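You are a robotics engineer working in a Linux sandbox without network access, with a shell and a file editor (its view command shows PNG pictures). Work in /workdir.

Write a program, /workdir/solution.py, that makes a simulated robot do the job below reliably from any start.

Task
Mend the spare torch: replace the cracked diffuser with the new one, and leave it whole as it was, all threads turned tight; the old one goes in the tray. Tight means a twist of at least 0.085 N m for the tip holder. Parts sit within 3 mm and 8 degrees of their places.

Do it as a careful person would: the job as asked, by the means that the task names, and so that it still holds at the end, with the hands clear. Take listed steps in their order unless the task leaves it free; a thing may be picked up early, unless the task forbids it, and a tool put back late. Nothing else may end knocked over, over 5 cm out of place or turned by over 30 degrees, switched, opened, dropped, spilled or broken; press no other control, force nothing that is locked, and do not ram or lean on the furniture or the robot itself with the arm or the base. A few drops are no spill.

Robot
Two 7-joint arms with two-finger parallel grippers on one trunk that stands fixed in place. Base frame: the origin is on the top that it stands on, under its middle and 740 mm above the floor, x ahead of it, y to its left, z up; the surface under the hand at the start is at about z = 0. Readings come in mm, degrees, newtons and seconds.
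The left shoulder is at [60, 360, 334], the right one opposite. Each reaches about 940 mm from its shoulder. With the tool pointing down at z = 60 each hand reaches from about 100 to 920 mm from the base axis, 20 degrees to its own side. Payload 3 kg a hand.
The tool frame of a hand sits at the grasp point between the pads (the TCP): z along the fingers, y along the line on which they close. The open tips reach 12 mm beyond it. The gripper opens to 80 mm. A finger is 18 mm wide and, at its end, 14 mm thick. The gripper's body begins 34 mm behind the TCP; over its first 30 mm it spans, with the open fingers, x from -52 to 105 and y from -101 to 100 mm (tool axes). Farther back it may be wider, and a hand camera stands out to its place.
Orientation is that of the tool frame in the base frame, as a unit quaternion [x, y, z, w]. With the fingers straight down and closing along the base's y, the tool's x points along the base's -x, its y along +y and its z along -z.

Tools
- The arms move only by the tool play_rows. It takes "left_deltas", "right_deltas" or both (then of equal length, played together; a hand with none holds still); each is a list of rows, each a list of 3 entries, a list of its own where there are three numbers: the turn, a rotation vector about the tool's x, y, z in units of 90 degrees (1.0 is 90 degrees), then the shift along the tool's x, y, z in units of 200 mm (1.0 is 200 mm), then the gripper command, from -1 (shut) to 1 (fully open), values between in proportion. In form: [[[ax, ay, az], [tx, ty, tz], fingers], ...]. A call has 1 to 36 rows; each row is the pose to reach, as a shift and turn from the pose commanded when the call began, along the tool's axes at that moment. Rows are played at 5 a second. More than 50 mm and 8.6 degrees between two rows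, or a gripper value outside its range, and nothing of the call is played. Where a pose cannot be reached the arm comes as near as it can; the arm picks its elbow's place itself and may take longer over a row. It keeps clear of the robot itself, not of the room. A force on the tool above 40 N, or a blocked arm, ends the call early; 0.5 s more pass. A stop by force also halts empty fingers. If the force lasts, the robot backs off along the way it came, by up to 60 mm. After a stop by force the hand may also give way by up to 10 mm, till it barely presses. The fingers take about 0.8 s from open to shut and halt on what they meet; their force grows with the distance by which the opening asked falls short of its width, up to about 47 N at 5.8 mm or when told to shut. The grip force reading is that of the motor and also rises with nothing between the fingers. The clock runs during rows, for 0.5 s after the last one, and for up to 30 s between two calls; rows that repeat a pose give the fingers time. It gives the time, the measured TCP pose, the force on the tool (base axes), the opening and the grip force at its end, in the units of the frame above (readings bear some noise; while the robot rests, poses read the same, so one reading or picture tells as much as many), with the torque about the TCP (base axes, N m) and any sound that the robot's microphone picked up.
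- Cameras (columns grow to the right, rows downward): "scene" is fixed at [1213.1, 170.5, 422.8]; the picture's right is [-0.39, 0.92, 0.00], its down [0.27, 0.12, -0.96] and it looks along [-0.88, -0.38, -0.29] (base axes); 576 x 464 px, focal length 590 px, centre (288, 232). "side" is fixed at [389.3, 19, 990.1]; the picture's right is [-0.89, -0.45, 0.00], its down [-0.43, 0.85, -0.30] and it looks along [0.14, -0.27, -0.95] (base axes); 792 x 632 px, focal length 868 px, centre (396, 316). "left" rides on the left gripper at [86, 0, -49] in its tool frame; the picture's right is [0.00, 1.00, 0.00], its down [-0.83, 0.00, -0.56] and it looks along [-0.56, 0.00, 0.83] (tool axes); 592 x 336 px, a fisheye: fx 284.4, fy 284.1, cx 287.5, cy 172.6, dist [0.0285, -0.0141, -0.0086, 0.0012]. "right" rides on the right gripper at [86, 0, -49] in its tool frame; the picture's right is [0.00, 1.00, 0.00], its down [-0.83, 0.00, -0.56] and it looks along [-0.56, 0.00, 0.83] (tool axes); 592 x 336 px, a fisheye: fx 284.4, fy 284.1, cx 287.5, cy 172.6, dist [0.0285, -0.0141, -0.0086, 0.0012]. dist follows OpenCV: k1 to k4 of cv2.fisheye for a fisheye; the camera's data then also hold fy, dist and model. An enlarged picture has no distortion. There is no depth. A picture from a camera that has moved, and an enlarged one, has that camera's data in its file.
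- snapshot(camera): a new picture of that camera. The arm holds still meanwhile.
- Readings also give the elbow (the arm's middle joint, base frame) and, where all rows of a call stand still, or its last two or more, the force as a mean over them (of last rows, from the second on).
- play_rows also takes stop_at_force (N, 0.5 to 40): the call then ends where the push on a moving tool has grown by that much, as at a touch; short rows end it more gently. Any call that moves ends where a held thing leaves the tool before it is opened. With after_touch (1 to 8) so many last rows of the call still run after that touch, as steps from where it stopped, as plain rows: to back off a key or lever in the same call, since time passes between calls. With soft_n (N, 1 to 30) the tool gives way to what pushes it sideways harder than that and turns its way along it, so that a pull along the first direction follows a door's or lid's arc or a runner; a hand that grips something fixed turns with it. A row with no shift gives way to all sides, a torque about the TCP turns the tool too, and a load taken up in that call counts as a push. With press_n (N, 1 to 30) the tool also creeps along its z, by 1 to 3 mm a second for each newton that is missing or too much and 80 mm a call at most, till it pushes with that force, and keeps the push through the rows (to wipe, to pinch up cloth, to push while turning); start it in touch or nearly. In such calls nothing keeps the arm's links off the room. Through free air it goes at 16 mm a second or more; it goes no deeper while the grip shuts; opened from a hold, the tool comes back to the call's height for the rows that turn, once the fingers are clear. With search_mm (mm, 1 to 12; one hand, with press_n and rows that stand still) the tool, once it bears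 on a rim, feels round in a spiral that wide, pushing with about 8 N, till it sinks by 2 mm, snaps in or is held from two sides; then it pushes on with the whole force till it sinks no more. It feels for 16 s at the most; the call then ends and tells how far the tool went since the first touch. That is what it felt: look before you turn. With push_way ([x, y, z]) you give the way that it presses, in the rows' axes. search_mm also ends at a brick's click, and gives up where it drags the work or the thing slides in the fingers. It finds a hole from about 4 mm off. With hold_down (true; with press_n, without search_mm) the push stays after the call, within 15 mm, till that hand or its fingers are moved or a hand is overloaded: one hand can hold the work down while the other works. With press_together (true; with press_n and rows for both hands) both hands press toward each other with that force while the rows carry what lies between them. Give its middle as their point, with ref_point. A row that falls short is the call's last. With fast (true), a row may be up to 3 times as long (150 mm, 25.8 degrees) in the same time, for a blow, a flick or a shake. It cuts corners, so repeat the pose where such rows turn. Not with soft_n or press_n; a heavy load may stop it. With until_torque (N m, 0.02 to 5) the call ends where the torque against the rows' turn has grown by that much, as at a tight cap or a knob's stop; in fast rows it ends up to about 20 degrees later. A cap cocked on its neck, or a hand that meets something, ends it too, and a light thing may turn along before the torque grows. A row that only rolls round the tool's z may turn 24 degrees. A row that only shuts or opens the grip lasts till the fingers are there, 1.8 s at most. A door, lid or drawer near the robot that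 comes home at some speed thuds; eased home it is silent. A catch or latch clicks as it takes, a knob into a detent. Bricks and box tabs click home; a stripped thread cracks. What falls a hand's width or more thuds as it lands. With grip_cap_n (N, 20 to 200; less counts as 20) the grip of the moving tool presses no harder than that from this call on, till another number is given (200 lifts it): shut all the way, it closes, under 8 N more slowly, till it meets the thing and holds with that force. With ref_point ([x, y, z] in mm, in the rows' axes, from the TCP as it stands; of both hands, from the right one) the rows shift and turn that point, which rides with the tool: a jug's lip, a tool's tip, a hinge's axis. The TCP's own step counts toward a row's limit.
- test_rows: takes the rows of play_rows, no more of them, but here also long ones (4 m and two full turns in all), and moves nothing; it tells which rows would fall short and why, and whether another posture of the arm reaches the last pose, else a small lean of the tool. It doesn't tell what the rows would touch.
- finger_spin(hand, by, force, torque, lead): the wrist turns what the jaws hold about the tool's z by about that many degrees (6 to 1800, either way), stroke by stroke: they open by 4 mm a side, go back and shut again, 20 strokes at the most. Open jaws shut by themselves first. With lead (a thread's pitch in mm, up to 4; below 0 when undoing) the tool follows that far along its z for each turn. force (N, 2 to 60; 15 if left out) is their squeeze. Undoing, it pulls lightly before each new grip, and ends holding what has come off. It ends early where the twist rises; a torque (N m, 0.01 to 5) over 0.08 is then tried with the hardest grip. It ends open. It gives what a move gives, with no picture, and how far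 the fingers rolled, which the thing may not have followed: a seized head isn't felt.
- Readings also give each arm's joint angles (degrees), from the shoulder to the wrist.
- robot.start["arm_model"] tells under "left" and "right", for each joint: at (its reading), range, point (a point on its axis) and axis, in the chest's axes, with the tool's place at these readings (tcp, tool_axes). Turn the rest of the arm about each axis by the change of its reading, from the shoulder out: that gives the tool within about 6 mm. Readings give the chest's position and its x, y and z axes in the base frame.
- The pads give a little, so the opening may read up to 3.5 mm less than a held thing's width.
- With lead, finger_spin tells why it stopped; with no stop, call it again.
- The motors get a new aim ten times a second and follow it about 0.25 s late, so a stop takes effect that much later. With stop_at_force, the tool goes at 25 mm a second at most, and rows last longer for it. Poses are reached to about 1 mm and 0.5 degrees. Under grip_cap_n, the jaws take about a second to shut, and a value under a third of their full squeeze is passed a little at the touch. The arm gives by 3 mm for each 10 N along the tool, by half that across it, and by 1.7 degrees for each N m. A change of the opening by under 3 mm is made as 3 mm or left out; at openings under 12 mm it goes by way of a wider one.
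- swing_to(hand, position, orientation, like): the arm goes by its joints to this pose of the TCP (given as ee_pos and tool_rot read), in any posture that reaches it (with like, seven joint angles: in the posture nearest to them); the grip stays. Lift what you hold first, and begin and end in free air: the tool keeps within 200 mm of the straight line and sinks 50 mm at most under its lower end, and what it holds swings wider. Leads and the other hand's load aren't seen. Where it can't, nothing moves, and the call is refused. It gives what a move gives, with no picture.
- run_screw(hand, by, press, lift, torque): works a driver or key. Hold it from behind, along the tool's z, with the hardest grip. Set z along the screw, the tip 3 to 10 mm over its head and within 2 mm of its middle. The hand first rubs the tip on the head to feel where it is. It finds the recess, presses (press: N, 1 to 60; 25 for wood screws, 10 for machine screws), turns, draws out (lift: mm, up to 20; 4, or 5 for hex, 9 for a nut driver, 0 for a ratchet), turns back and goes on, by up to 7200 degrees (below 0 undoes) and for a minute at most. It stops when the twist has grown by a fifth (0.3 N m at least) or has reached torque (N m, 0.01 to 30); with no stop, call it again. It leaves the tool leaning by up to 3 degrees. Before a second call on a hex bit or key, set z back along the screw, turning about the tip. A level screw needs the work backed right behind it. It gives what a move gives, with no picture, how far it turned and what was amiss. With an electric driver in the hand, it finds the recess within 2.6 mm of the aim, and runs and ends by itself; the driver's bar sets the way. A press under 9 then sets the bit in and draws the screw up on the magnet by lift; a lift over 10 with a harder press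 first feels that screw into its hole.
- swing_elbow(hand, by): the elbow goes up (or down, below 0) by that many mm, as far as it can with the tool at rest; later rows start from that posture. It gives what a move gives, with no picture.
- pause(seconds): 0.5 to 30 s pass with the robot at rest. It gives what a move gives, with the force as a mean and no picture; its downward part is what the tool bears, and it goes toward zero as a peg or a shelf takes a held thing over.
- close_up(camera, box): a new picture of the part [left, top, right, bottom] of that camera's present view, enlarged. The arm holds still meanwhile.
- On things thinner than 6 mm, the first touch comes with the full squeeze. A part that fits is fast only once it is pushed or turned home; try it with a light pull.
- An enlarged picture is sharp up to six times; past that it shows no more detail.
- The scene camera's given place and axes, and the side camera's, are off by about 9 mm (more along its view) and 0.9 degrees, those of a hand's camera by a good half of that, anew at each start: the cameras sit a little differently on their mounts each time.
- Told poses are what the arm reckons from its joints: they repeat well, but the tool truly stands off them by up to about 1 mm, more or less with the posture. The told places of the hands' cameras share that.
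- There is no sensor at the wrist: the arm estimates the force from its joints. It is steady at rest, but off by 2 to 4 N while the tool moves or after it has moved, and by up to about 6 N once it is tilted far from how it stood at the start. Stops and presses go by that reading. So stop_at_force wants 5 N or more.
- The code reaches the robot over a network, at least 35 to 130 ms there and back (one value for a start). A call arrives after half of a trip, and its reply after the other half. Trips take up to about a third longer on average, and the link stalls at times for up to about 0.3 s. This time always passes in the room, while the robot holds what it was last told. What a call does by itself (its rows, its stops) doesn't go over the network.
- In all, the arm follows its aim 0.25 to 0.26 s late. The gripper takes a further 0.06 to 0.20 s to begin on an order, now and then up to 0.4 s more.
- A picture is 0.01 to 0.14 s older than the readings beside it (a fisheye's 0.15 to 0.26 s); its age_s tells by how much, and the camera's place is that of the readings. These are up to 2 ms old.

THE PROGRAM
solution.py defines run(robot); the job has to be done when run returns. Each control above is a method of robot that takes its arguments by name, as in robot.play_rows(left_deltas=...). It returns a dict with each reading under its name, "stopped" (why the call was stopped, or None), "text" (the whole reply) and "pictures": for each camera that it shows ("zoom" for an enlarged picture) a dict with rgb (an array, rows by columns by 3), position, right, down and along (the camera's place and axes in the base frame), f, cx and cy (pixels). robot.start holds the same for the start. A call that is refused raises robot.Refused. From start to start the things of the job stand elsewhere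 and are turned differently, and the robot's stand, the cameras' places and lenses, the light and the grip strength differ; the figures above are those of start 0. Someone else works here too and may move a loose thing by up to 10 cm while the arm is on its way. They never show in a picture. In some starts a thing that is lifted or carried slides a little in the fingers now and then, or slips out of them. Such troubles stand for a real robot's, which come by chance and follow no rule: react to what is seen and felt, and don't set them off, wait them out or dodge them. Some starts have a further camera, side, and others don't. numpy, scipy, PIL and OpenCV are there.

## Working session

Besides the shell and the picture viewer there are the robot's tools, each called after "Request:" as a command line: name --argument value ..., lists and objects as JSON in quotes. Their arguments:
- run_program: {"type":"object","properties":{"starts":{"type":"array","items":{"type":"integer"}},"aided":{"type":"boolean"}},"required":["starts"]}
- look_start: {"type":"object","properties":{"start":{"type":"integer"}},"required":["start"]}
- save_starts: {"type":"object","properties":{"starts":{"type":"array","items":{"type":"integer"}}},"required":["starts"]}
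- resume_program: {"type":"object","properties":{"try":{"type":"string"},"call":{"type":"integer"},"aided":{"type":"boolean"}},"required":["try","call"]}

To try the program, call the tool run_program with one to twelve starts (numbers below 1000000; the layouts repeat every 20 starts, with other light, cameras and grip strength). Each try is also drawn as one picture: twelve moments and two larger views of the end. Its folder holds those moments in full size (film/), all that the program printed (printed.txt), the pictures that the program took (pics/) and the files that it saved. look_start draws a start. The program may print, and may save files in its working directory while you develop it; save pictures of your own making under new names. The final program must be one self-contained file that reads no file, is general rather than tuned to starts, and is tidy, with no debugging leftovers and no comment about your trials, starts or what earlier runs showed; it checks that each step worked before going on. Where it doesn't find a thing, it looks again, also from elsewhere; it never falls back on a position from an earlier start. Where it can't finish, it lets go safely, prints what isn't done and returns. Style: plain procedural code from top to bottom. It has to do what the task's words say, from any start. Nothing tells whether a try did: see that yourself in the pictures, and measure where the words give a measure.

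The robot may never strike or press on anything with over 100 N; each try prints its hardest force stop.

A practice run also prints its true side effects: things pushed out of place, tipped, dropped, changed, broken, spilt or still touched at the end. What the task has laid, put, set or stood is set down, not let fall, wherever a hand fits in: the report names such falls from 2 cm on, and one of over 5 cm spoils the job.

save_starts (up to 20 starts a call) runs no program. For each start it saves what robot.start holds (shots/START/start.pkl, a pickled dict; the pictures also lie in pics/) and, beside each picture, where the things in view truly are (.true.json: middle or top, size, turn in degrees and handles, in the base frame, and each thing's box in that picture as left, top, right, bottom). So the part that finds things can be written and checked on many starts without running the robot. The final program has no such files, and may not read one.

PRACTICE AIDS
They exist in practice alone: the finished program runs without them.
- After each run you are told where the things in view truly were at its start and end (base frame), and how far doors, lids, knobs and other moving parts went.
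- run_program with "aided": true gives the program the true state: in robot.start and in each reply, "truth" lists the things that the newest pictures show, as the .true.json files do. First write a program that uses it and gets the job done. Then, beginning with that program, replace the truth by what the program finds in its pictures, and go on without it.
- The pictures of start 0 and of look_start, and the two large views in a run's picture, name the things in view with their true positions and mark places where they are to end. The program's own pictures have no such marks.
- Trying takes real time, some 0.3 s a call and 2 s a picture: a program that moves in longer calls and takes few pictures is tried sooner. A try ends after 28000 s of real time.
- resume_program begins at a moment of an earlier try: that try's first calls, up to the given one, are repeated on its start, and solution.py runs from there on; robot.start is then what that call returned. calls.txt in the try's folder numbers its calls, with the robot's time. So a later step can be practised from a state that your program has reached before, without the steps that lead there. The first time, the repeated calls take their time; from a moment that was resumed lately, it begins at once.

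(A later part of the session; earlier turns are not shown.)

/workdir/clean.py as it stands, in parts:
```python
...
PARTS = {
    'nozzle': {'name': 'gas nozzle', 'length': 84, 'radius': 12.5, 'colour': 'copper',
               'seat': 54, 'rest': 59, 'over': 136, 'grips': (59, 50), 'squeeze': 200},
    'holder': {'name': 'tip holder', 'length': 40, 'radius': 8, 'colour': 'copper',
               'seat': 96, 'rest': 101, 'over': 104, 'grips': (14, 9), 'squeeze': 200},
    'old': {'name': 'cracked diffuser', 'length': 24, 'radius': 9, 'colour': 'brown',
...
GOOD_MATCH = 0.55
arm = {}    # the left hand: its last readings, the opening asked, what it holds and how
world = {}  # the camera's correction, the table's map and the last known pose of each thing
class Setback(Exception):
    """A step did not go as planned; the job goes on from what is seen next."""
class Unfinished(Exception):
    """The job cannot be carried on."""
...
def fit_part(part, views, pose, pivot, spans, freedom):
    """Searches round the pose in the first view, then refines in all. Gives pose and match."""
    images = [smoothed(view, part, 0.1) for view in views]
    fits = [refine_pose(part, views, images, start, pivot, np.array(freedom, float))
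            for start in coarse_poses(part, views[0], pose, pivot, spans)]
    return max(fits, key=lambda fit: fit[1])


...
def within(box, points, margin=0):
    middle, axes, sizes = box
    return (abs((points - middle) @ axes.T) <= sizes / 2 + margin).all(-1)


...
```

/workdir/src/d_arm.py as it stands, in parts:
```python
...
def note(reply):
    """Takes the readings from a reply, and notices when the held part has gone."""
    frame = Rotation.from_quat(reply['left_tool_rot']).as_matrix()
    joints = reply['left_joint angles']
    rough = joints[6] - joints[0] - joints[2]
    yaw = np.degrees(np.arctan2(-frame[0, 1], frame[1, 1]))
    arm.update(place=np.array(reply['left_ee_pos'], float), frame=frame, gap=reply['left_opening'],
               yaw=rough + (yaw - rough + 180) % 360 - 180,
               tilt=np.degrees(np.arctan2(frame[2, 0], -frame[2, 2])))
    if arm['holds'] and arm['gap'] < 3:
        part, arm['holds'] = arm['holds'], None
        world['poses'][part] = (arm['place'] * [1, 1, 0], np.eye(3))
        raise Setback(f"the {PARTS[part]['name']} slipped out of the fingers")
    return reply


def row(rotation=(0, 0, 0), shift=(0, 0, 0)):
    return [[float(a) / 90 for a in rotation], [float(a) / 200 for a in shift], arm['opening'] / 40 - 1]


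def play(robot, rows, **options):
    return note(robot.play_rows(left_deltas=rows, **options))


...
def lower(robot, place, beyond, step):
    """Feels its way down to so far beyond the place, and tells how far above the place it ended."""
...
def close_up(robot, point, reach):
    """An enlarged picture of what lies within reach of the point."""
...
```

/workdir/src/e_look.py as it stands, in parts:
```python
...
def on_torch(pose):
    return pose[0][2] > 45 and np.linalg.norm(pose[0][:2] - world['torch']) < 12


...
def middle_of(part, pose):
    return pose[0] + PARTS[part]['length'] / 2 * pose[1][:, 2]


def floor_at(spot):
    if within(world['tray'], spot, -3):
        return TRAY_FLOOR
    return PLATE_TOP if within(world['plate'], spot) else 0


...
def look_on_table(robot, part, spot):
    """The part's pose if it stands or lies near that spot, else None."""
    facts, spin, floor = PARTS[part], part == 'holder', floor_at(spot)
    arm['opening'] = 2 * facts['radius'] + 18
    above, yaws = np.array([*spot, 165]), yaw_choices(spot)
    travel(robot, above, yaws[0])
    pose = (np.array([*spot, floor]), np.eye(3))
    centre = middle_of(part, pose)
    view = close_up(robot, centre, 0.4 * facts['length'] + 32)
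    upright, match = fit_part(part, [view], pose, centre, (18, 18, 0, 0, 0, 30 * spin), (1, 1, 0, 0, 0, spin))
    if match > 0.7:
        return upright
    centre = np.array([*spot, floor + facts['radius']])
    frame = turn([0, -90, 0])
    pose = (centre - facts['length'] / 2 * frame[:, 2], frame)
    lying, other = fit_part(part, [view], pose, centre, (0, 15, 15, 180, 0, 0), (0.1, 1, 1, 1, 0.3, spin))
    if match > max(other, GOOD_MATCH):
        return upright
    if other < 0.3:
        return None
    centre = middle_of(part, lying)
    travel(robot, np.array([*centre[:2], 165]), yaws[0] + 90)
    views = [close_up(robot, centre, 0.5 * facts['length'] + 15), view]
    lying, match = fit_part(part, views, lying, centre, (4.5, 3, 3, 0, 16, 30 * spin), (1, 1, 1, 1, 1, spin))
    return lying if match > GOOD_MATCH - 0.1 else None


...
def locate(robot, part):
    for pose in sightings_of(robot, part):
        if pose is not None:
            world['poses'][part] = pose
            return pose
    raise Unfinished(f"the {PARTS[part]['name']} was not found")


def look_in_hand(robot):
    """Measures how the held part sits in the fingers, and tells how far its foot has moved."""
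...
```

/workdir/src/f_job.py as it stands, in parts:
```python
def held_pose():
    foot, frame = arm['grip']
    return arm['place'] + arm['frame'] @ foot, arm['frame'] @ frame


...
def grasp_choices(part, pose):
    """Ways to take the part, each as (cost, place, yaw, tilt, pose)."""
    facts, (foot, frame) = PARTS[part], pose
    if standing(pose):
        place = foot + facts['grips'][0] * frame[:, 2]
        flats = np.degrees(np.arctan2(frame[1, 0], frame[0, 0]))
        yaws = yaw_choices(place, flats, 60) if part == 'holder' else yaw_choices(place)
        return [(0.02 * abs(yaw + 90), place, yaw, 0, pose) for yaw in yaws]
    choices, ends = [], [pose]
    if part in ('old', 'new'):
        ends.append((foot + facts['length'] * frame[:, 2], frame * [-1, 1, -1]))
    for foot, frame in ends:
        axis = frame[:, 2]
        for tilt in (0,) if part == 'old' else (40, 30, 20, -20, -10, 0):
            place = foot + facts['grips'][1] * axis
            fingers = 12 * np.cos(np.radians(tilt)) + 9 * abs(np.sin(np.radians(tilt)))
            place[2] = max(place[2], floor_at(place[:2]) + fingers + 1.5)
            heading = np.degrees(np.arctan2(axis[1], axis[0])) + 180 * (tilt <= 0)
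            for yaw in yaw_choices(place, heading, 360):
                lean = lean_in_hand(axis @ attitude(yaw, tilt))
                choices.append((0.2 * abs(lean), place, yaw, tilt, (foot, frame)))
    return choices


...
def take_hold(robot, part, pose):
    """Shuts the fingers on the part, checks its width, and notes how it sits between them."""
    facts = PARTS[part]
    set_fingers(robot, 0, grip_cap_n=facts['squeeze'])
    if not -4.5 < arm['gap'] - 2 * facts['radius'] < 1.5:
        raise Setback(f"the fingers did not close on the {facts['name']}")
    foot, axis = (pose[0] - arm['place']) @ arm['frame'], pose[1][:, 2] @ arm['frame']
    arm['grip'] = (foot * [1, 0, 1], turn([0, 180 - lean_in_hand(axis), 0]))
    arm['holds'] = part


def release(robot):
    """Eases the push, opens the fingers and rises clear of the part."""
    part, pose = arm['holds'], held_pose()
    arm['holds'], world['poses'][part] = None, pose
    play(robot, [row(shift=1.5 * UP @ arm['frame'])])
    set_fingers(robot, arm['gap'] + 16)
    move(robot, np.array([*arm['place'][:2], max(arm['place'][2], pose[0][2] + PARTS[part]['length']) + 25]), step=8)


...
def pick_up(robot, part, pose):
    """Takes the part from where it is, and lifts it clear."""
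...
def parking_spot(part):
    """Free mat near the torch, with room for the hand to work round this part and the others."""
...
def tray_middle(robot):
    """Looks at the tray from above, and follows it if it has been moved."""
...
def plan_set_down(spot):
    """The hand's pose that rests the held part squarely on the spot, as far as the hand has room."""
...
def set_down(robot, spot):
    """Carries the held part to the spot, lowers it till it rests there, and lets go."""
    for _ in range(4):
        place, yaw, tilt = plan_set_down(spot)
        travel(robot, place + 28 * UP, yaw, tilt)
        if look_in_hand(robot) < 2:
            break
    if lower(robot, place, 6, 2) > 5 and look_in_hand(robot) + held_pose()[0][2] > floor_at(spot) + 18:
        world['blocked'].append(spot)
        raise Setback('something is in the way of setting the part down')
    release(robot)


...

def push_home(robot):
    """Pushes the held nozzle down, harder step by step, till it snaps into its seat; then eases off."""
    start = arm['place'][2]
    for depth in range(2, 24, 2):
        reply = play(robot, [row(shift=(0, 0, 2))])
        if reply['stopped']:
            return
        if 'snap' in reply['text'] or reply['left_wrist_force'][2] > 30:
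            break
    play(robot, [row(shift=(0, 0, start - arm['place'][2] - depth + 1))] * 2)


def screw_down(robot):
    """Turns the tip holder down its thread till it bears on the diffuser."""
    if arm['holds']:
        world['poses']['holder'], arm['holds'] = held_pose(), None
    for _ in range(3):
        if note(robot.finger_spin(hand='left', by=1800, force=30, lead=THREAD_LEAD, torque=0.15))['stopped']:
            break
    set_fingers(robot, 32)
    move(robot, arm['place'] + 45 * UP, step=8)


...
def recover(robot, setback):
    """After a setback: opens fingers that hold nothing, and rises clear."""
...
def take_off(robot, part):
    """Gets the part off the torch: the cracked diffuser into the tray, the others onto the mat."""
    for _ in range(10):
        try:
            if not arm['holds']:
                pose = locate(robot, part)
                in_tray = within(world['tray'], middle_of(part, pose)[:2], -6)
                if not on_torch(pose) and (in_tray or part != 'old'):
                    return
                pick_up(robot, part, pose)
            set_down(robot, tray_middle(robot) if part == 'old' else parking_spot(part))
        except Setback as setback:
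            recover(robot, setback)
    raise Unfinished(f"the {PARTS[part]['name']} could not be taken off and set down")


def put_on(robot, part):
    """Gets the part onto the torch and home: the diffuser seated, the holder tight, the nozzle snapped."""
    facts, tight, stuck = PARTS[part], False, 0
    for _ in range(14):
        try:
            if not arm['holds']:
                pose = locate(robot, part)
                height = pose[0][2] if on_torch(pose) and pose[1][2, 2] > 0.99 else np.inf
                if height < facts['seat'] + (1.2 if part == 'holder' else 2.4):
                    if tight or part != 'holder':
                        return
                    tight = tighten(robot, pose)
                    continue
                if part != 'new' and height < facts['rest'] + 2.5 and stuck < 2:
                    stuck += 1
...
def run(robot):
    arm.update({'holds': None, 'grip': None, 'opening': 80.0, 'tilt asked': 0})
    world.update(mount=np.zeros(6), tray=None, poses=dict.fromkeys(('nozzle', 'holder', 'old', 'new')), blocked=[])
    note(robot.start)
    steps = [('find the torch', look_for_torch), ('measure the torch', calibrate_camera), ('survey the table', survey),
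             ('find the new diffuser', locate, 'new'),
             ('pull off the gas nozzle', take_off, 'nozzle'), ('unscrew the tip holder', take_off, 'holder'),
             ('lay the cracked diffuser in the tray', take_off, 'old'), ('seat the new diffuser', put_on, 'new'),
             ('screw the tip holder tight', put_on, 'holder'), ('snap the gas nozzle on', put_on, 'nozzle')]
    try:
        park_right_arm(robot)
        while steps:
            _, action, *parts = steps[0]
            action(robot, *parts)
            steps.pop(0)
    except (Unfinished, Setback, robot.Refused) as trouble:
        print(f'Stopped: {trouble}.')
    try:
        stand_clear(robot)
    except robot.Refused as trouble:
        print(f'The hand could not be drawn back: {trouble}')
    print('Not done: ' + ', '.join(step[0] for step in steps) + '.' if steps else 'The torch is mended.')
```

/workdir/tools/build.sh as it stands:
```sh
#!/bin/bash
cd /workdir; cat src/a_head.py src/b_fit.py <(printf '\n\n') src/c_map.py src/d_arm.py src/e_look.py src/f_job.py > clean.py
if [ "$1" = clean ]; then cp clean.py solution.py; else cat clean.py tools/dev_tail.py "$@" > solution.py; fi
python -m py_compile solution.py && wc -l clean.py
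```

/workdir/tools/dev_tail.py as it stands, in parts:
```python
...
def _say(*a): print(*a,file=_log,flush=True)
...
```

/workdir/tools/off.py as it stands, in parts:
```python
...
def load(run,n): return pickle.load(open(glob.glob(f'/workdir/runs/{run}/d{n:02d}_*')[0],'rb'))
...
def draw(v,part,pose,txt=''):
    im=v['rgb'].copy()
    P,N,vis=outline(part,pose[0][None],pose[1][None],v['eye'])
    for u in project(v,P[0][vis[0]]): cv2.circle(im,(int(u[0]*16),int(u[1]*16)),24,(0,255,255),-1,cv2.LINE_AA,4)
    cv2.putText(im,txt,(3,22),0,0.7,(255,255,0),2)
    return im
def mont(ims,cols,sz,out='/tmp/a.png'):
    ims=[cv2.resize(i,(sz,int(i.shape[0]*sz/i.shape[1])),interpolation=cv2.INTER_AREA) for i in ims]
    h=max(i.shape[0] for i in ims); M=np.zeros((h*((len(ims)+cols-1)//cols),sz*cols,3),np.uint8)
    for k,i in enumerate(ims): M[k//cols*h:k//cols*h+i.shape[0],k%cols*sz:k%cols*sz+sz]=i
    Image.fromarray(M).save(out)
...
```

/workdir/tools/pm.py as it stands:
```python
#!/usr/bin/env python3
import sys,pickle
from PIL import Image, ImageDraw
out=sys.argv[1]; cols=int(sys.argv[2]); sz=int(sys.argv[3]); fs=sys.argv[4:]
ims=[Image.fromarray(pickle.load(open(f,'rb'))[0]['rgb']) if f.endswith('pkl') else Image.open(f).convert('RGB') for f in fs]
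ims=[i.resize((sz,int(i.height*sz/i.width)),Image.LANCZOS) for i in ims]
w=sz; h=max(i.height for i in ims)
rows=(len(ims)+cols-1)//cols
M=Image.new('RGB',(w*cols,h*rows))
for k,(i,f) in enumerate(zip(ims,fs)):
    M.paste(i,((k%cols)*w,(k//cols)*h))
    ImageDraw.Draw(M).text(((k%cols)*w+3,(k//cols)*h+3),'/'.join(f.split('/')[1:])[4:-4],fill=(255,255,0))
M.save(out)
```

```bash
cd /workdir && for s in 0 4 5 10; do echo "== $s"; awk '/put_on \[.nozzle/{f=1} /> push_home/{f=0} f' runs/015_start$s/log.txt | awk '/> insert/{f=1} f' | sed 's/ q=\[[^]]*\]//; s/.push_way.: \[[^]]*\]//' | cut -c1-330; done
```

```text
== 0
> insert [] t=552.5 call=205
  #206 play_rows t=557.1 p=[423.2, -306.3, 222.5] yaw=-120.1 z=[0.03 0.41] F=[1.5, 0.3, -2.0] Tz=-0.09 o=24.6 g=47.0   
  #207 play_rows t=558.8 p=[425.0, -190.7, 222.2] yaw=-89.8 z=[-0.08 -0.41] F=[0.0, 0.9, -1.3] Tz=-0.23 o=24.6 g=47.2   
> look_in_hand [] t=558.8 call=207
   fit052 nozzle (0, 1.5, 27, 0, 0, 0) -> [ 424.66 -190.32  163.77] ax [ 0.13 -0.17] spin 30.0 match 0.91 (1.0s)
< in hand [ 0.68 -0.08 58.33] lean -0.6 moved 0.2
  #210 play_rows t=562.4 p=[424.6, -191.1, 200.3] yaw=-90.0 z=[-0.16  0.  ] F=[1.7, 0.5, -1.3] Tz=-0.02 o=24.6 g=47.5   
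  #211 play_rows t=568.4 p=[425.4, -190.8, 148.4] yaw=-90.0 z=[0.16 0.32] F=[-0.3, 0.3, -0.9] Tz=0.03 o=24.6 g=47.6 {'stop_at_force': 7}  
  #212 play_rows t=572.2 p=[425.2, -190.7, 121.6] yaw=-90.0 z=[-0.24  0.08] F=[0.5, 0.0, -3.6] Tz=-0.13 o=24.6 g=47.5 {'stop_at_force': 7} stopped in row 16 (left hand): the force on the tool changed by as much as was asked; the commanded pose now l 
  #213 play_rows t=585.9 p=[423.4, -188.8, 113.1] yaw=-89.3 z=[ 1.62 -0.64] F=[-0.5, 2.0, 1.7] Tz=-0.19 o=24.6 g=47.2 {'press_n': 8, 'search_mm': 4, } stopped in row 3 (left hand): it sank and bears again, or is held from two sides; the commanded pose is now th ['the left tool went since the first touch: [-1.9, 2.3, -5.4]', 'hea
> look_in_hand [] t=585.9 call=213
   fit053 nozzle (0, 1.5, 27, 0, 0, 0) -> [ 425.19 -189.4    55.84] ax [-1.89  0.16] spin 30.8 match 0.80 (1.1s)
< in hand [ 0.13  0.31 57.29] lean -0.6 moved 1.2
== 4
> insert [] t=532.1 call=199
  #200 play_rows t=537.0 p=[316.4, -81.5, 222.5] yaw=-60.1 z=[0. 0.] F=[-3.1, 1.2, -1.7] Tz=-0.04 o=24.6 g=49.9   
  #201 play_rows t=538.8 p=[425.4, -90.4, 221.6] yaw=-90.0 z=[-0.41 -0.08] F=[-1.9, 1.5, -1.1] Tz=0.0 o=24.6 g=50.5   
> look_in_hand [] t=538.8 call=201
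   fit047 nozzle (0, 1.5, 27, 0, 0, 0) -> [424.58 -90.05 163.38] ax [0.57 0.11] spin 30.0 match 0.87 (1.1s)
< in hand [ 0.56 -0.2  58.42] lean -0.0 moved 0.1
  #204 play_rows t=542.5 p=[424.8, -91.5, 200.7] yaw=-90.0 z=[0.16 0.16] F=[-0.8, 2.4, 1.7] Tz=0.01 o=24.6 g=50.0   
  #205 play_rows t=548.5 p=[424.8, -90.3, 149.7] yaw=-90.0 z=[0.16 0.16] F=[-1.0, 1.3, 0.8] Tz=0.03 o=24.6 g=49.7 {'stop_at_force': 7}  
  #206 play_rows t=552.3 p=[424.6, -90.7, 121.7] yaw=-90.0 z=[ 0.   -0.32] F=[-1.6, -0.6, -4.8] Tz=-0.02 o=24.6 g=49.8 {'stop_at_force': 7} stopped in row 16 (left hand): the force on the tool changed by as much as was asked; the commanded pose now l 
  #207 play_rows t=562.7 p=[422.7, -88.5, 114.6] yaw=-91.3 z=[ 1.05 -0.42] F=[0.0, 0.5, -0.1] Tz=-0.05 o=24.6 g=50.4 {'press_n': 8, 'search_mm': 4, } stopped in row 3 (left hand): it sank and bears again, or is held from two sides; the commanded pose is now th ['the left tool went since the first touch: [-1.8, 2.6, -3.9]']
> look_in_hand [] t=562.7 call=207
   fit048 nozzle (0, 1.5, 27, 0, 0, 0) -> [424.31 -89.37  57.22] ax [-1.66  0.55] spin 28.7 match 0.83 (1.2s)
< in hand [-0.31  0.56 57.41] lean -0.0 moved 1.5
== 5
> insert [] t=526.3 call=198
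  #199 play_rows t=530.9 p=[284.6, -87.3, 222.6] yaw=-90.0 z=[0.24 0.41] F=[-0.3, 0.9, -3.8] Tz=-0.15 o=24.8 g=37.9   
  #200 play_rows t=532.7 p=[425.7, -88.6, 221.7] yaw=-89.6 z=[ 0.   -0.16] F=[-0.7, 1.0, -1.7] Tz=-0.07 o=24.8 g=37.6   
> look_in_hand [] t=532.7 call=200
   fit047 nozzle (0, 1.5, 27, 0, 0, 0) -> [425.67 -88.9  163.75] ax [-0.06  0.09] spin 30.3 match 0.92 (1.1s)
< in hand [ 0.05  0.02 58.36] lean -0.2 moved 0.0
  #203 play_rows t=536.3 p=[425.5, -90.2, 200.1] yaw=-90.2 z=[-0.   -0.16] F=[0.2, 0.9, -2.9] Tz=0.13 o=24.8 g=38.4   
  #204 play_rows t=542.3 p=[425.0, -89.8, 148.3] yaw=-90.2 z=[-0.32  0.16] F=[-0.5, -0.1, -1.9] Tz=0.09 o=24.8 g=37.9 {'stop_at_force': 7}  
  #205 play_rows t=546.0 p=[424.8, -89.8, 122.2] yaw=-90.2 z=[0.24 0.24] F=[-1.2, 0.7, -3.1] Tz=0.08 o=24.8 g=37.9 {'stop_at_force': 7} stopped in row 16 (left hand): the force on the tool changed by as much as was asked; the commanded pose now l 
  #206 play_rows t=555.6 p=[423.6, -88.5, 115.8] yaw=-90.6 z=[ 1.21 -0.57] F=[0.4, -0.2, 0.6] Tz=0.03 o=24.8 g=38.3 {'press_n': 8, 'search_mm': 4, } stopped in row 3 (left hand): it sank and bears again, or is held from two sides; the commanded pose is now th ['the left tool went since the first touch: [-1.3, 1.5, -3.0]']
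> look_in_hand [] t=555.6 call=206
   fit048 nozzle (0, 1.5, 27, 0, 0, 0) -> [425.07 -89.45  57.75] ax [-1.57  0.37] spin 29.3 match 0.89 (1.1s)
< in hand [-0.41  0.3  58.08] lean -0.2 moved 0.6
== 10
> insert [] t=553.8 call=196
  #197 play_rows t=560.8 p=[344.6, -67.1, 221.7] yaw=-105.0 z=[-0.07  0.09] F=[-0.5, -1.0, -1.7] Tz=0.01 o=24.0 g=38.0   
  #198 play_rows t=562.6 p=[474.6, -39.2, 221.8] yaw=-89.9 z=[-0.16 -0.32] F=[-0.9, -1.9, 0.5] Tz=-0.04 o=24.0 g=37.5   
> look_in_hand [] t=562.6 call=198
   fit050 nozzle (0, 1.5, 27, 0, 0, 0) -> [474.52 -39.25 164.21] ax [-0.13 -0.02] spin 30.2 match 0.81 (1.0s)
< in hand [ 0.4   0.39 57.68] lean -0.4 moved 0.8
  #201 play_rows t=566.4 p=[474.1, -39.6, 200.2] yaw=-90.0 z=[0.24 0.08] F=[0.7, 1.4, 0.3] Tz=0.1 o=24.0 g=38.0   
  #202 play_rows t=572.4 p=[474.1, -39.3, 149.3] yaw=-90.0 z=[-0.08  0.24] F=[-1.9, -0.8, -2.0] Tz=-0.12 o=24.0 g=38.1 {'stop_at_force': 7}  
  #203 play_rows t=576.3 p=[475.0, -39.3, 123.7] yaw=-90.0 z=[-0.32 -0.16] F=[-1.2, -3.6, 0.4] Tz=-0.1 o=24.0 g=37.8 {'stop_at_force': 7} stopped in row 16 (left hand): the force on the tool changed by as much as was asked; the commanded pose now l 
  #204 play_rows t=585.8 p=[475.3, -39.8, 113.6] yaw=-90.3 z=[-0.81  0.16] F=[-2.1, 0.3, -0.3] Tz=-0.23 o=24.0 g=37.6 {'press_n': 8, 'search_mm': 4, } stopped in row 3 (left hand): it sank and bears again, or is held from two sides; the commanded pose is now th ['the left tool went since the first touch: [0.4, -0.5, -9.0]', 'hea
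> look_in_hand [] t=585.8 call=204
   fit051 nozzle (0, 1.5, 27, 0, 0, 0) -> [474.82 -38.94  56.37] ax [ 0.48 -0.43] spin 29.8 match 0.82 (1.1s)
< in hand [ 0.79  0.31 57.24] lean -0.4 moved 0.6
```

```bash
cd /workdir/runs/015_start8 && python ../../tools/pm.py /tmp/a.png 4 420 ../015_start8/f047_nozzle.jpg ../015_start8/f048_nozzle.jpg ../015_start8/f049_nozzle.jpg ../015_start8/f050_nozzle.jpg ../015_start8/f051_nozzle.jpg ../015_start8/f052_nozzle.jpg ../015_start8/f053_nozzle.jpg ../015_start8/f055_nozzle.jpg ../015_start8/f056_nozzle.jpg ../015_start8/f058_nozzle.jpg ../015_start8/f064_nozzle.jpg ../015_start8/f045_nozzle.jpg
```

```text
(no output)
```

View /tmp/a.png

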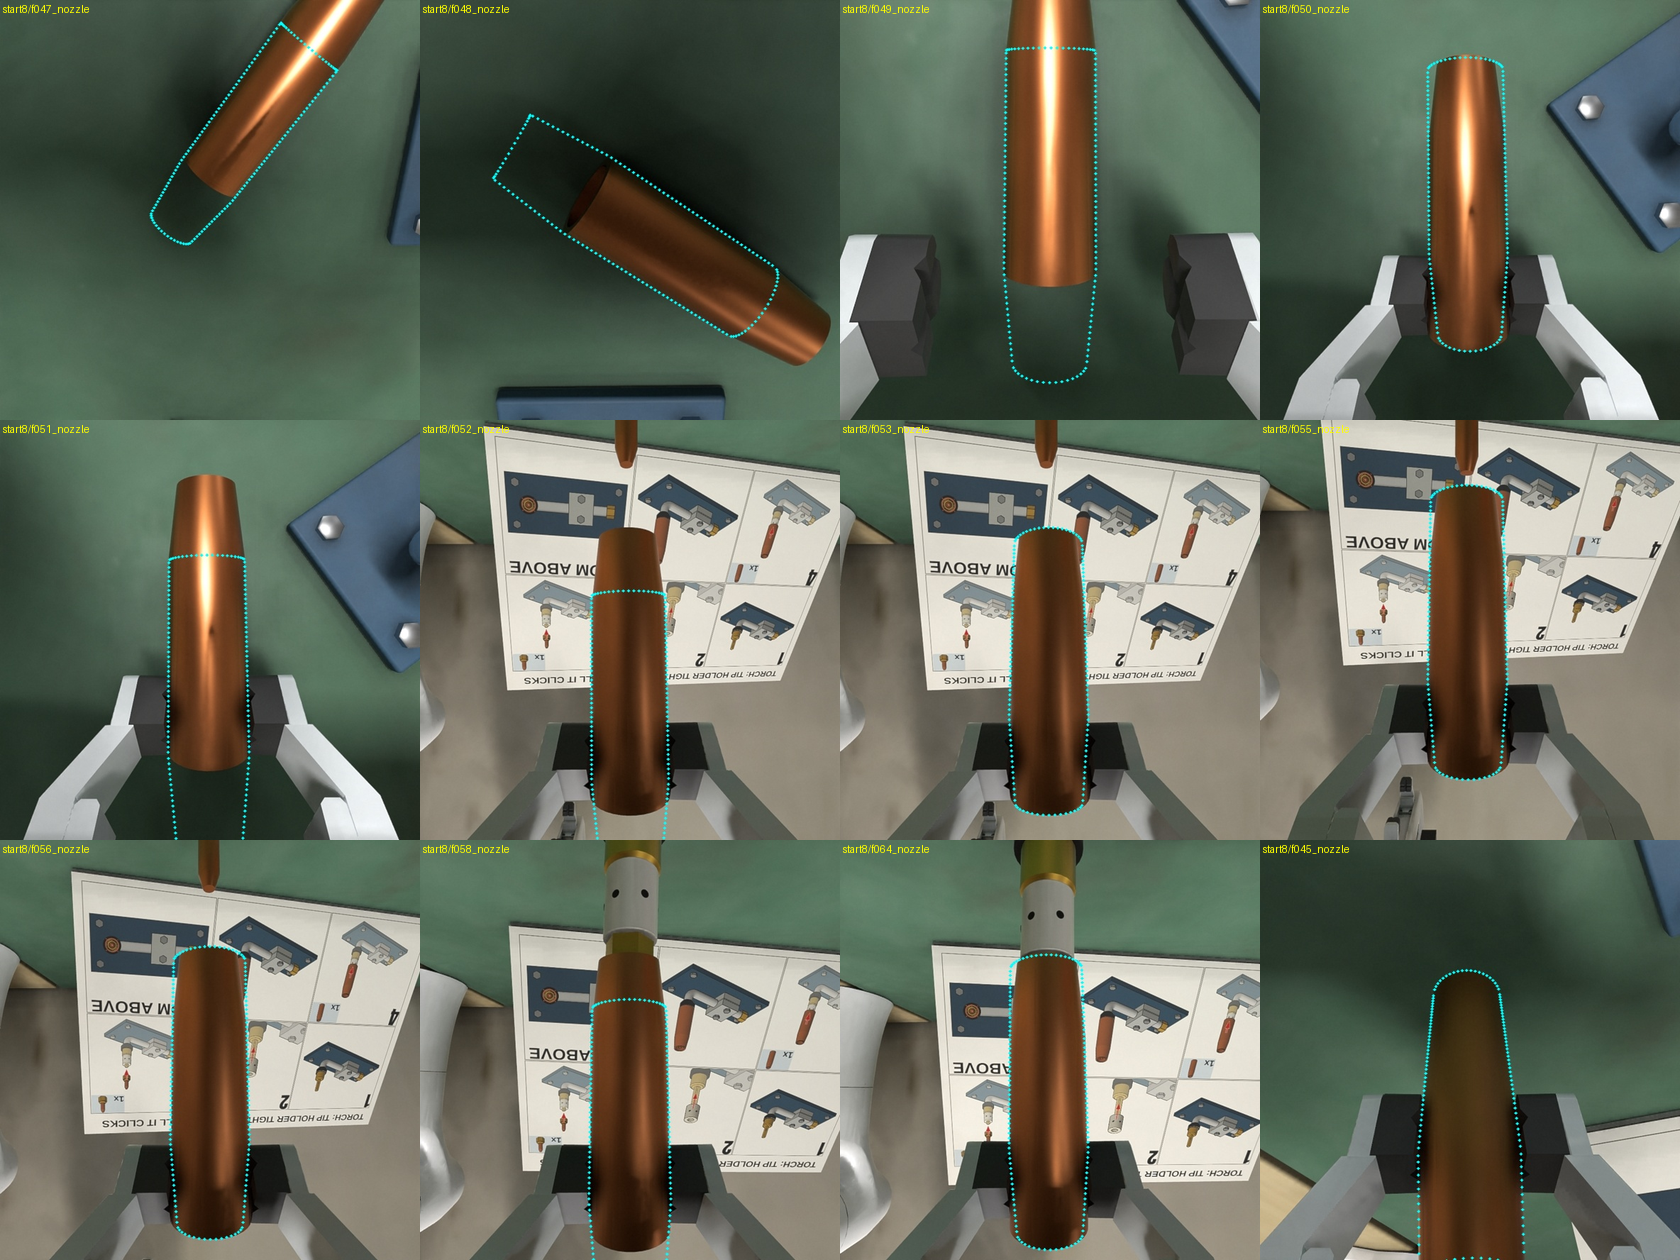

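```bash
cd /workdir && cat >> tools/off.py <<'EOF'
def loadfit(path):
    part,views,pose,pivot,spans,freedom,r=pickle.load(open(glob.glob('/workdir/runs/'+path+'*.pkl')[0],'rb'))
    return part,[{**w,'rgb':cv2.imdecode(w['rgb'],1)} for w in views],pose,pivot,spans,freedom,r
EOF
cat > /tmp/t1.py <<'EOF'
exec(open('/workdir/tools/off.py').read())
part,views,pose,pivot,spans,freedom,r=loadfit('015_start8/f048')
print(views[0]['rgb'].shape,views[0]['pixels_per_mm'],views[1]['pixels_per_mm'])
L=84; ims=[]
for end in (pose,(pose[0]+L*pose[1][:,2],pose[1]*[-1,1,-1])):
    t=time.time(); p,m=fit_part(part,views,end,pivot,(4.5,3,30,0,12,0),(1,1,1,1,1,0)); print(p[0],p[1][:,2],m,time.time()-t)
    ims+=[draw(v,part,p,'%.2f'%m) for v in views]
mont(ims,4,400)
EOF
python /tmp/t1.py; for s in 0 4 5 6 7 8 9 10; do grep -h '< locate new' runs/015_start$s/log.txt | head -2 | tr '\n' ' '; echo; done; grep -h 'in hand' runs/015_start{0,4,5,6,7,9,10}/log.txt | awk '$NF>1.6'
```

```text
(592, 592, 3) 4.856377190496159 4.085295105856427
[368.24  22.52   9.43] [-0.59 -0.8   0.07] 0.6020722571475288 3.8035309314727783
[319.36 -44.9   11.85] [0.58 0.82 0.01] 0.7896802961773114 3.7435808181762695
< locate new [ 310.47 -104.39    0.  ] [0. 0. 1.] < locate new [ 310.46 -104.31    0.  ] [0. 0. 1.] 
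< locate new [ 433.89 -166.99    0.  ] [0. 0. 1.] < locate new [ 433.83 -167.02    0.  ] [0. 0. 1.] 
< locate new [393.94  12.32   0.  ] [0. 0. 1.] < locate new [393.99  12.42   0.  ] [0. 0. 1.] 
< locate new [392.58  81.93   0.  ] [0. 0. 1.] < locate new [392.35  81.75   0.  ] [0. 0. 1.] 
< locate new [ 364.97 -137.21    0.  ] [0. 0. 1.] < locate new [ 365.03 -137.16    0.  ] [0. 0. 1.] 
< locate new [436.28  34.95   0.  ] [0. 0. 1.] < locate new [436.43  34.9    0.  ] [0. 0. 1.] 
< locate new [473.07 109.38   0.  ] [0. 0. 1.] < locate new [472.96 109.15   0.  ] [0. 0. 1.] 
< locate new [422.99  56.01   0.  ] [0. 0. 1.] < locate new [422.94  55.9    0.  ] [0. 0. 1.] 
< in hand [ 0.51 -0.02 17.36] lean -0.3 moved 2.7
< in hand [ 0.52 -0.55 43.51] lean -2.8 moved 29.5
```

View /tmp/a.png

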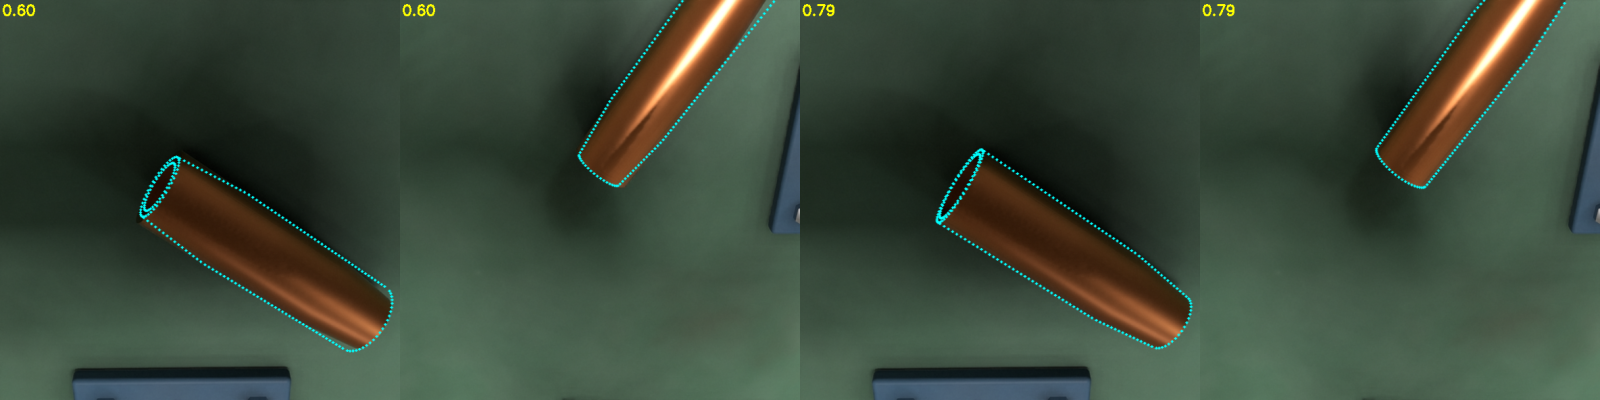

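```bash
cd /workdir && python - <<'EOF'
def sub(p,a,b):
    s=open(p).read(); assert s.count(a)==1,(p,a,s.count(a)); open(p,'w').write(s.replace(a,b))
E='src/e_look.py'; F='src/f_job.py'; D='src/d_arm.py'
sub(E,'''def floor_at(spot):''','''def reversed_pose(part, pose):
    return pose[0] + PARTS[part]['length'] * pose[1][:, 2], pose[1] * [-1, 1, -1]


def floor_at(spot):''')
sub(E,'''    views = [close_up(robot, centre, 0.5 * facts['length'] + 15), view]
    lying, match = fit_part(part, views, lying, centre, (4.5, 3, 3, 0, 16, 30 * spin), (1, 1, 1, 1, 1, spin))
    return lying if match > GOOD_MATCH - 0.1 else None
''','''    views = [close_up(robot, centre, 0.7 * facts['length'] + 15), view]
    spans = (4.5, 3, 0.35 * facts['length'], 0, 16, 30 * spin)
    lying, match = max((fit_part(part, views, end, centre, spans, (1, 1, 1, 1, 1, spin))
                        for end in (lying, reversed_pose(part, lying))), key=lambda fit: fit[1])
    return lying if match > GOOD_MATCH else None
''')
sub(F,'''    choices, ends = [], [pose]
    if part in ('old', 'new'):
        ends.append((foot + facts['length'] * frame[:, 2], frame * [-1, 1, -1]))
    for foot, frame in ends:
''','''    choices = []
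    for foot, frame in (pose, reversed_pose(part, pose)) if part in ('old', 'new') else (pose,):
''')
sub(D,'''    if arm['holds'] and arm['gap'] < 3:''','''    arm['snapped'] |= 'snap' in reply['text']
    if arm['holds'] and arm['gap'] < 3:''')
sub(F,"""    arm['holds'] = part
""","""    arm['holds'], arm['snapped'] = part, False
""")
sub(F,"""'opening': 80.0, 'tilt asked': 0})""","""'opening': 80.0, 'tilt asked': 0, 'snapped': False})""")
s=open(F).read()
old=s[s.index('def push_home(robot):'):s.index('def screw_down(robot):')]
sub(F,old,'''def push_home(robot):
    """Pushes the held nozzle down, harder step by step, till it snaps into its seat; then eases off."""
    start, depth, force = arm['place'][2], 0, 0
    while not arm['snapped'] and force < 24 and depth < 22:
        reply = play(robot, [row(shift=(0, 0, 2))])
        if reply['stopped']:
            return
        depth, force = depth + 2, np.linalg.norm(reply['left_wrist_force'])
    play(robot, [row(shift=(0, 0, start - arm['place'][2] - depth))] * 2)


''')
sub(F,'''    if lower(robot, place, 6, 2) > 5 and look_in_hand(robot) + held_pose()[0][2] > floor_at(spot) + 18:
        world['blocked'].append(spot)
        raise Setback('something is in the way of setting the part down')
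    release(robot)
''','''    if lower(robot, place, 6, 2) > 5 and len(world['blocked']) < 3:
        look_in_hand(robot)
        if arm['place'][2] > plan_set_down(spot)[0][2] + 5:
            world['blocked'].append(spot)
            raise Setback('something is in the way of setting the part down')
    world['blocked'].clear()
    release(robot)
''')
sub(F,'''    for _ in range(10):
        try:
            if not arm['holds']:
                pose = locate(robot, part)
                in_tray = within(world['tray'], middle_of(part, pose)[:2], -6)
                if not on_torch(pose) and (in_tray or part != 'old'):
                    return
                pick_up(robot, part, pose)
            set_down(robot, tray_middle(robot) if part == 'old' else parking_spot(part))
''','''    laid = False
    for attempt in range(10):
        try:
            if not arm['holds']:
                pose = locate(robot, part)
                in_tray = within(world['tray'], middle_of(part, pose)[:2], -6) and (laid or attempt > 5)
                if not on_torch(pose) and (in_tray or part != 'old'):
                    return
                laid = False
                pick_up(robot, part, pose)
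            set_down(robot, tray_middle(robot) if part == 'old' else parking_spot(part))
            laid = True
''')
sub(F,'''    facts, tight, stuck = PARTS[part], False, 0
    for _ in range(14):
        try:
            if not arm['holds']:
''','''    facts, tight, stuck, misses = PARTS[part], False, 0, 0
    for _ in range(16):
        try:
            if arm['holds'] and misses > 1:
                set_down(robot, parking_spot(part))
            if not arm['holds']:
                misses = 0
''')
sub(F,'''            release(robot)
        except Setback as setback:
            recover(robot, setback)
    raise Unfinished(f"the {facts['name']} could not be put on")''','''            release(robot)
        except Setback as setback:
            misses += 1
            recover(robot, setback)
    raise Unfinished(f"the {facts['name']} could not be put on")''')
sub(F,'''    for _ in range(3):
        try:
            if arm['holds']:
                set_down(robot, parking_spot(arm['holds']))''','''    for _ in range(5):
        try:
            if arm['holds']:
                set_down(robot, parking_spot(arm['holds']))''')
EOF
cat > tools/x_drop.py <<'EOF'

_D={'rng':None,'stage':None,'n':0,'plan':{}}
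_DROP_P={'take_off':0.3,'put_on':0.6}
for _f in ('take_off','put_on'):
    def _mk(name,f):
        def g(robot,part):
            if _D['rng'] is None: _D['rng']=np.random.default_rng(int(abs(robot.start['left_ee_pos'][0]*10+robot.start['pictures']['left']['rgb'].sum())))
            rng=_D['rng']; _D['n']=0; _D['at']=int(rng.integers(0,3 if name=='put_on' else 3)) if rng.random()<_DROP_P[name] else None
            return f(robot,part)
        return g
    globals()[_f]=_mk(_f,globals()[_f])
def _HOOK(r,name,kw):
    if name=='play_rows' and arm.get('holds') and _D.get('at') is not None and 'left_deltas' in kw and len(kw)==1:
        rows=kw['left_deltas']
        if np.linalg.norm(rows[-1][1])*200<8: return
        if _D['n']==_D['at']:
            k=int(_D['rng'].integers(len(rows)//2 if _D['n']==0 else 0,len(rows))); last=rows[k]
            op=(arm['gap']+9)/40-1
            kw['left_deltas']=rows[:k+1]+[[last[0],last[1],op]]*3+[[last[0],last[1],-1]]*5
            _D['at']=None; _say(f"  PRACTICE DROP of {arm['holds']} call {_D['n']} row {k}/{len(rows)}"); print('practice drop',arm['holds'])
        _D['n']+=1
EOF
tools/build.sh tools/x_drop.py
```

```text
1085 clean.py
```

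Request:
run_program --starts '[1,2,3,4,8,11,12,13]'

```text
start 1: the program ran to its end; ended at 829 s after 337 calls; force stops 0; side effects: none; picture: runs/016_start1/film.png
truly, at the start (base frame, mm): diffuser middle [292.0, -87.0, 12.0], turned -5.0 degrees; tip holder middle [425.0, -90.0, 116.0], turned -180.0 degrees; gas nozzle middle [425.0, -90.0, 96.0], turned -180.0 degrees; scrap tray top [655.0, -40.0, 4.0], turned -180.0 degrees; leaflet middle [495.0, -313.0, 133.0], turned 179.0 degrees
truly, at the end (base frame, mm): diffuser middle [425.0, -90.0, 84.0], turned -6.0 degrees; tip holder middle [425.0, -90.0, 116.0], turned -86.0 degrees; gas nozzle middle [425.0, -91.0, 97.0], turned -75.0 degrees; cracked diffuser middle [654.0, -39.0, 16.0], turned -179.0 degrees; scrap tray top [655.0, -40.0, 4.0], turned -180.0 degrees; leaflet middle [495.0, -313.0, 133.0], turned 179.0 degrees; tray middle [655.0, -40.0, 12.0], turned -180.0 degrees
practice drop nozzle
Setback: the gas nozzle slipped out of the fingers.
practice drop holder
Setback: the tip holder slipped out of the fingers.
practice drop old
Setback: the cracked diffuser slipped out of the fingers.
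practice drop new
Setback: the new diffuser slipped out of the fingers.
practice drop holder
practice drop nozzle
Setback: the gas nozzle slipped out of the fingers.
The torch is mended.

start 2: the program ran to its end; ended at 871 s after 346 calls; force stops 0; side effects: none; picture: runs/016_start2/film.png
truly, at the start (base frame, mm): diffuser middle [374.0, -25.0, 12.0], turned -115.0 degrees; tip holder middle [425.0, -90.0, 116.0], turned -180.0 degrees; gas nozzle middle [425.0, -90.0, 96.0], turned -180.0 degrees; scrap tray top [655.0, -40.0, 4.0], turned -180.0 degrees; leaflet middle [421.0, -370.0, 133.0], turned -175.0 degrees; ladybird middle [799.0, 7.0, 10.0], turned -100.0 degrees; tray middle [655.0, -40.0, 12.0], turned -180.0 degrees; wax tin middle [800.0, -180.0, 10.0], turned -180.0 degrees; napkin ring middle [890.0, 12.0, 10.0], turned -180.0 degrees; mouse middle [802.0, -89.0, 11.0], turned -95.0 degrees
truly, at the end (base frame, mm): diffuser middle [425.0, -90.0, 84.0], turned 168.0 degrees; tip holder middle [425.0, -90.0, 116.0], turned 64.0 degrees; gas nozzle middle [425.0, -90.0, 96.0], turned -180.0 degrees; cracked diffuser middle [654.0, -40.0, 16.0], turned 180.0 degrees; scrap tray top [655.0, -40.0, 4.0], turned -180.0 degrees; leaflet middle [421.0, -370.0, 133.0], turned -175.0 degrees; tray middle [655.0, -40.0, 12.0], turned -180.0 degrees
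practice drop old
Setback: the cracked diffuser slipped out of the fingers.
practice drop holder
Setback: the tip holder slipped out of the fingers.
Setback: the tip holder is no longer where it was.
Setback: the tip holder did not go onto the torch.
Setback: the tip holder did not go onto the torch.
The torch is mended.

start 3: the program ran to its end; ended at 868 s after 348 calls; force stops 1, the hardest at 40 N; side effects: none; picture: runs/016_start3/film.png
truly, at the start (base frame, mm): diffuser middle [509.0, -228.0, 12.0], turned 17.0 degrees; tip holder middle [425.0, -40.0, 116.0], turned -180.0 degrees; gas nozzle middle [425.0, -40.0, 96.0], turned -180.0 degrees; scrap tray top [655.0, 10.0, 4.0], turned -180.0 degrees; leaflet middle [511.0, -379.0, 133.0], turned 175.0 degrees; tray middle [655.0, 10.0, 12.0], turned -180.0 degrees; ladybird middle [799.0, 57.0, 10.0], turned -100.0 degrees; mouse middle [802.0, -39.0, 11.0], turned -95.0 degrees; napkin ring middle [890.0, 62.0, 10.0], turned -180.0 degrees
truly, at the end (base frame, mm): diffuser middle [425.0, -39.0, 84.0], turned 15.0 degrees; tip holder middle [425.0, -40.0, 116.0], turned 155.0 degrees; gas nozzle middle [425.0, -40.0, 97.0], turned -148.0 degrees; cracked diffuser middle [654.0, 11.0, 16.0], turned -180.0 degrees; scrap tray top [655.0, 10.0, 4.0], turned -180.0 degrees; tray middle [655.0, 10.0, 12.0], turned -180.0 degrees; leaflet middle [513.0, -414.0, 133.0], turned -177.0 degrees
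practice drop nozzle
Setback: the gas nozzle slipped out of the fingers.
practice drop old
Setback: the cracked diffuser slipped out of the fingers.
practice drop new
Setback: the new diffuser slipped out of the fingers.
practice drop holder
Setback: the tip holder slipped out of the fingers.
Setback: the hand did not get where it was sent.
practice drop nozzle
Setback: the gas nozzle slipped out of the fingers.
The torch is mended.

start 4: the program ran to its end; ended at 845 s after 318 calls; force stops 0; side effects: none; picture: runs/016_start4/film.png
truly, at the start (base frame, mm): diffuser middle [435.0, -167.0, 12.0], turned -71.0 degrees; tip holder middle [425.0, -90.0, 116.0], turned -180.0 degrees; gas nozzle middle [425.0, -90.0, 96.0], turned -180.0 degrees; scrap tray top [655.0, -40.0, 4.0], turned -180.0 degrees; leaflet middle [522.0, -354.0, 133.0], turned 163.0 degrees; tray middle [655.0, -40.0, 12.0], turned -180.0 degrees; ladybird middle [799.0, 7.0, 10.0], turned -100.0 degrees
truly, at the end (base frame, mm): diffuser middle [425.0, -89.0, 84.0], turned -43.0 degrees; tip holder middle [425.0, -90.0, 116.0], turned 155.0 degrees; gas nozzle middle [426.0, -89.0, 98.0], turned 51.0 degrees; cracked diffuser middle [655.0, -38.0, 16.0], turned 157.0 degrees; scrap tray top [655.0, -40.0, 4.0], turned -180.0 degrees; leaflet middle [530.0, -373.0, 133.0], turned 167.0 degrees; tray middle [655.0, -40.0, 12.0], turned -180.0 degrees
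practice drop nozzle
Setback: the gas nozzle slipped out of the fingers.
practice drop holder
practice drop new
Setback: the new diffuser slipped out of the fingers.
Setback: the fingers met something on the way to the gas nozzle.
Setback: the fingers met something on the way to the gas nozzle.
practice drop nozzle
Setback: the gas nozzle slipped out of the fingers.
The torch is mended.

start 8: the program ran to its end; ended at 757 s after 314 calls; force stops 0; side effects: none; picture: runs/016_start8/film.png
truly, at the start (base frame, mm): diffuser middle [436.0, 35.0, 12.0], turned 149.0 degrees; tip holder middle [425.0, -40.0, 116.0], turned -180.0 degrees; gas nozzle middle [425.0, -40.0, 96.0], turned -180.0 degrees; scrap tray top [655.0, 10.0, 4.0], turned -180.0 degrees; leaflet middle [483.0, -330.0, 133.0], turned 168.0 degrees; tray middle [655.0, 10.0, 12.0], turned -180.0 degrees; wax tin middle [800.0, -130.0, 10.0], turned 180.0 degrees; ladybird middle [799.0, 56.0, 10.0], turned -100.0 degrees; mouse middle [802.0, -39.0, 11.0], turned -95.0 degrees; candleholder middle [890.0, -130.0, 10.0], turned -170.0 degrees
truly, at the end (base frame, mm): diffuser middle [425.0, -40.0, 84.0], turned 130.0 degrees; tip holder middle [425.0, -40.0, 116.0], turned -143.0 degrees; gas nozzle middle [425.0, -41.0, 97.0], turned 134.0 degrees; cracked diffuser middle [654.0, 11.0, 16.0], turned -169.0 degrees; scrap tray top [655.0, 10.0, 4.0], turned 180.0 degrees; leaflet middle [483.0, -330.0, 133.0], turned 168.0 degrees; tray middle [655.0, 10.0, 12.0], turned 180.0 degrees
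practice drop nozzle
Setback: the gas nozzle slipped out of the fingers.
practice drop new
Setback: the new diffuser slipped out of the fingers.
Setback: the new diffuser is no longer where it was.
practice drop holder
practice drop nozzle
Setback: the gas nozzle slipped out of the fingers.
The torch is mended.

start 11: the program ran to its end; ended at 697 s after 240 calls; force stops 0; side effects: none; picture: runs/016_start11/film.png
truly, at the start (base frame, mm): diffuser middle [351.0, 44.0, 12.0], turned 172.0 degrees; tip holder middle [425.0, -40.0, 116.0], turned -180.0 degrees; gas nozzle middle [425.0, -40.0, 96.0], turned -180.0 degrees; scrap tray top [655.0, 10.0, 4.0], turned -180.0 degrees; leaflet middle [408.0, -290.0, 133.0], turned 172.0 degrees; wax tin middle [800.0, -130.0, 10.0], turned 180.0 degrees; tray middle [655.0, 10.0, 12.0], turned -180.0 degrees
truly, at the end (base frame, mm): diffuser middle [425.0, -40.0, 84.0], turned 172.0 degrees; tip holder middle [425.0, -40.0, 116.0], turned 156.0 degrees; gas nozzle middle [426.0, -40.0, 97.0], turned -136.0 degrees; cracked diffuser middle [656.0, 10.0, 16.0], turned 180.0 degrees; scrap tray top [655.0, 10.0, 4.0], turned 180.0 degrees; leaflet middle [408.0, -293.0, 133.0], turned 173.0 degrees; tray middle [655.0, 10.0, 12.0], turned 180.0 degrees
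practice drop nozzle
Setback: the gas nozzle slipped out of the fingers.
practice drop nozzle
Setback: the gas nozzle slipped out of the fingers.
The torch is mended.

start 12: the program ran to its end; ended at 715 s after 274 calls; force stops 0; side effects: none; picture: runs/016_start12/film.png
truly, at the start (base frame, mm): diffuser middle [465.0, -208.0, 12.0], turned -171.0 degrees; tip holder middle [425.0, -90.0, 116.0], turned -180.0 degrees; gas nozzle middle [425.0, -90.0, 96.0], turned -180.0 degrees; scrap tray top [655.0, -40.0, 4.0], turned -180.0 degrees; leaflet middle [513.0, -363.0, 133.0], turned -177.0 degrees
truly, at the end (base frame, mm): diffuser middle [425.0, -89.0, 84.0], turned 39.0 degrees; tip holder middle [425.0, -90.0, 116.0], turned -84.0 degrees; gas nozzle middle [424.0, -89.0, 97.0], turned -179.0 degrees; cracked diffuser middle [654.0, -39.0, 16.0], turned 180.0 degrees; scrap tray top [655.0, -40.0, 4.0], turned -180.0 degrees; leaflet middle [513.0, -363.0, 133.0], turned -177.0 degrees; tray middle [655.0, -40.0, 12.0], turned -180.0 degrees
practice drop holder
Setback: the tip holder slipped out of the fingers.
practice drop new
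Setback: the new diffuser slipped out of the fingers.
Setback: the new diffuser is no longer where it was.
practice drop holder
The torch is mended.

start 13: the program ran to its end; ended at 719 s after 275 calls; force stops 0; side effects: none; picture: runs/016_start13/film.png
truly, at the start (base frame, mm): diffuser middle [442.0, 57.0, 12.0], turned 10.0 degrees; tip holder middle [425.0, -90.0, 116.0], turned -180.0 degrees; gas nozzle middle [425.0, -90.0, 96.0], turned -180.0 degrees; scrap tray top [655.0, -40.0, 4.0], turned -180.0 degrees; leaflet middle [381.0, -322.0, 133.0], turned 169.0 degrees
truly, at the end (base frame, mm): diffuser middle [425.0, -90.0, 84.0], turned 9.0 degrees; tip holder middle [425.0, -90.0, 116.0], turned 152.0 degrees; gas nozzle middle [424.0, -91.0, 97.0], turned 95.0 degrees; cracked diffuser middle [655.0, -40.0, 16.0], turned -179.0 degrees; scrap tray top [655.0, -40.0, 4.0], turned 180.0 degrees; leaflet middle [381.0, -322.0, 133.0], turned 169.0 degrees; tray middle [655.0, -40.0, 12.0], turned 180.0 degrees
practice drop old
Setback: the cracked diffuser slipped out of the fingers.
practice drop nozzle
Setback: the gas nozzle slipped out of the fingers.
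Setback: the gas nozzle slipped out of the fingers.
The torch is mended.
```

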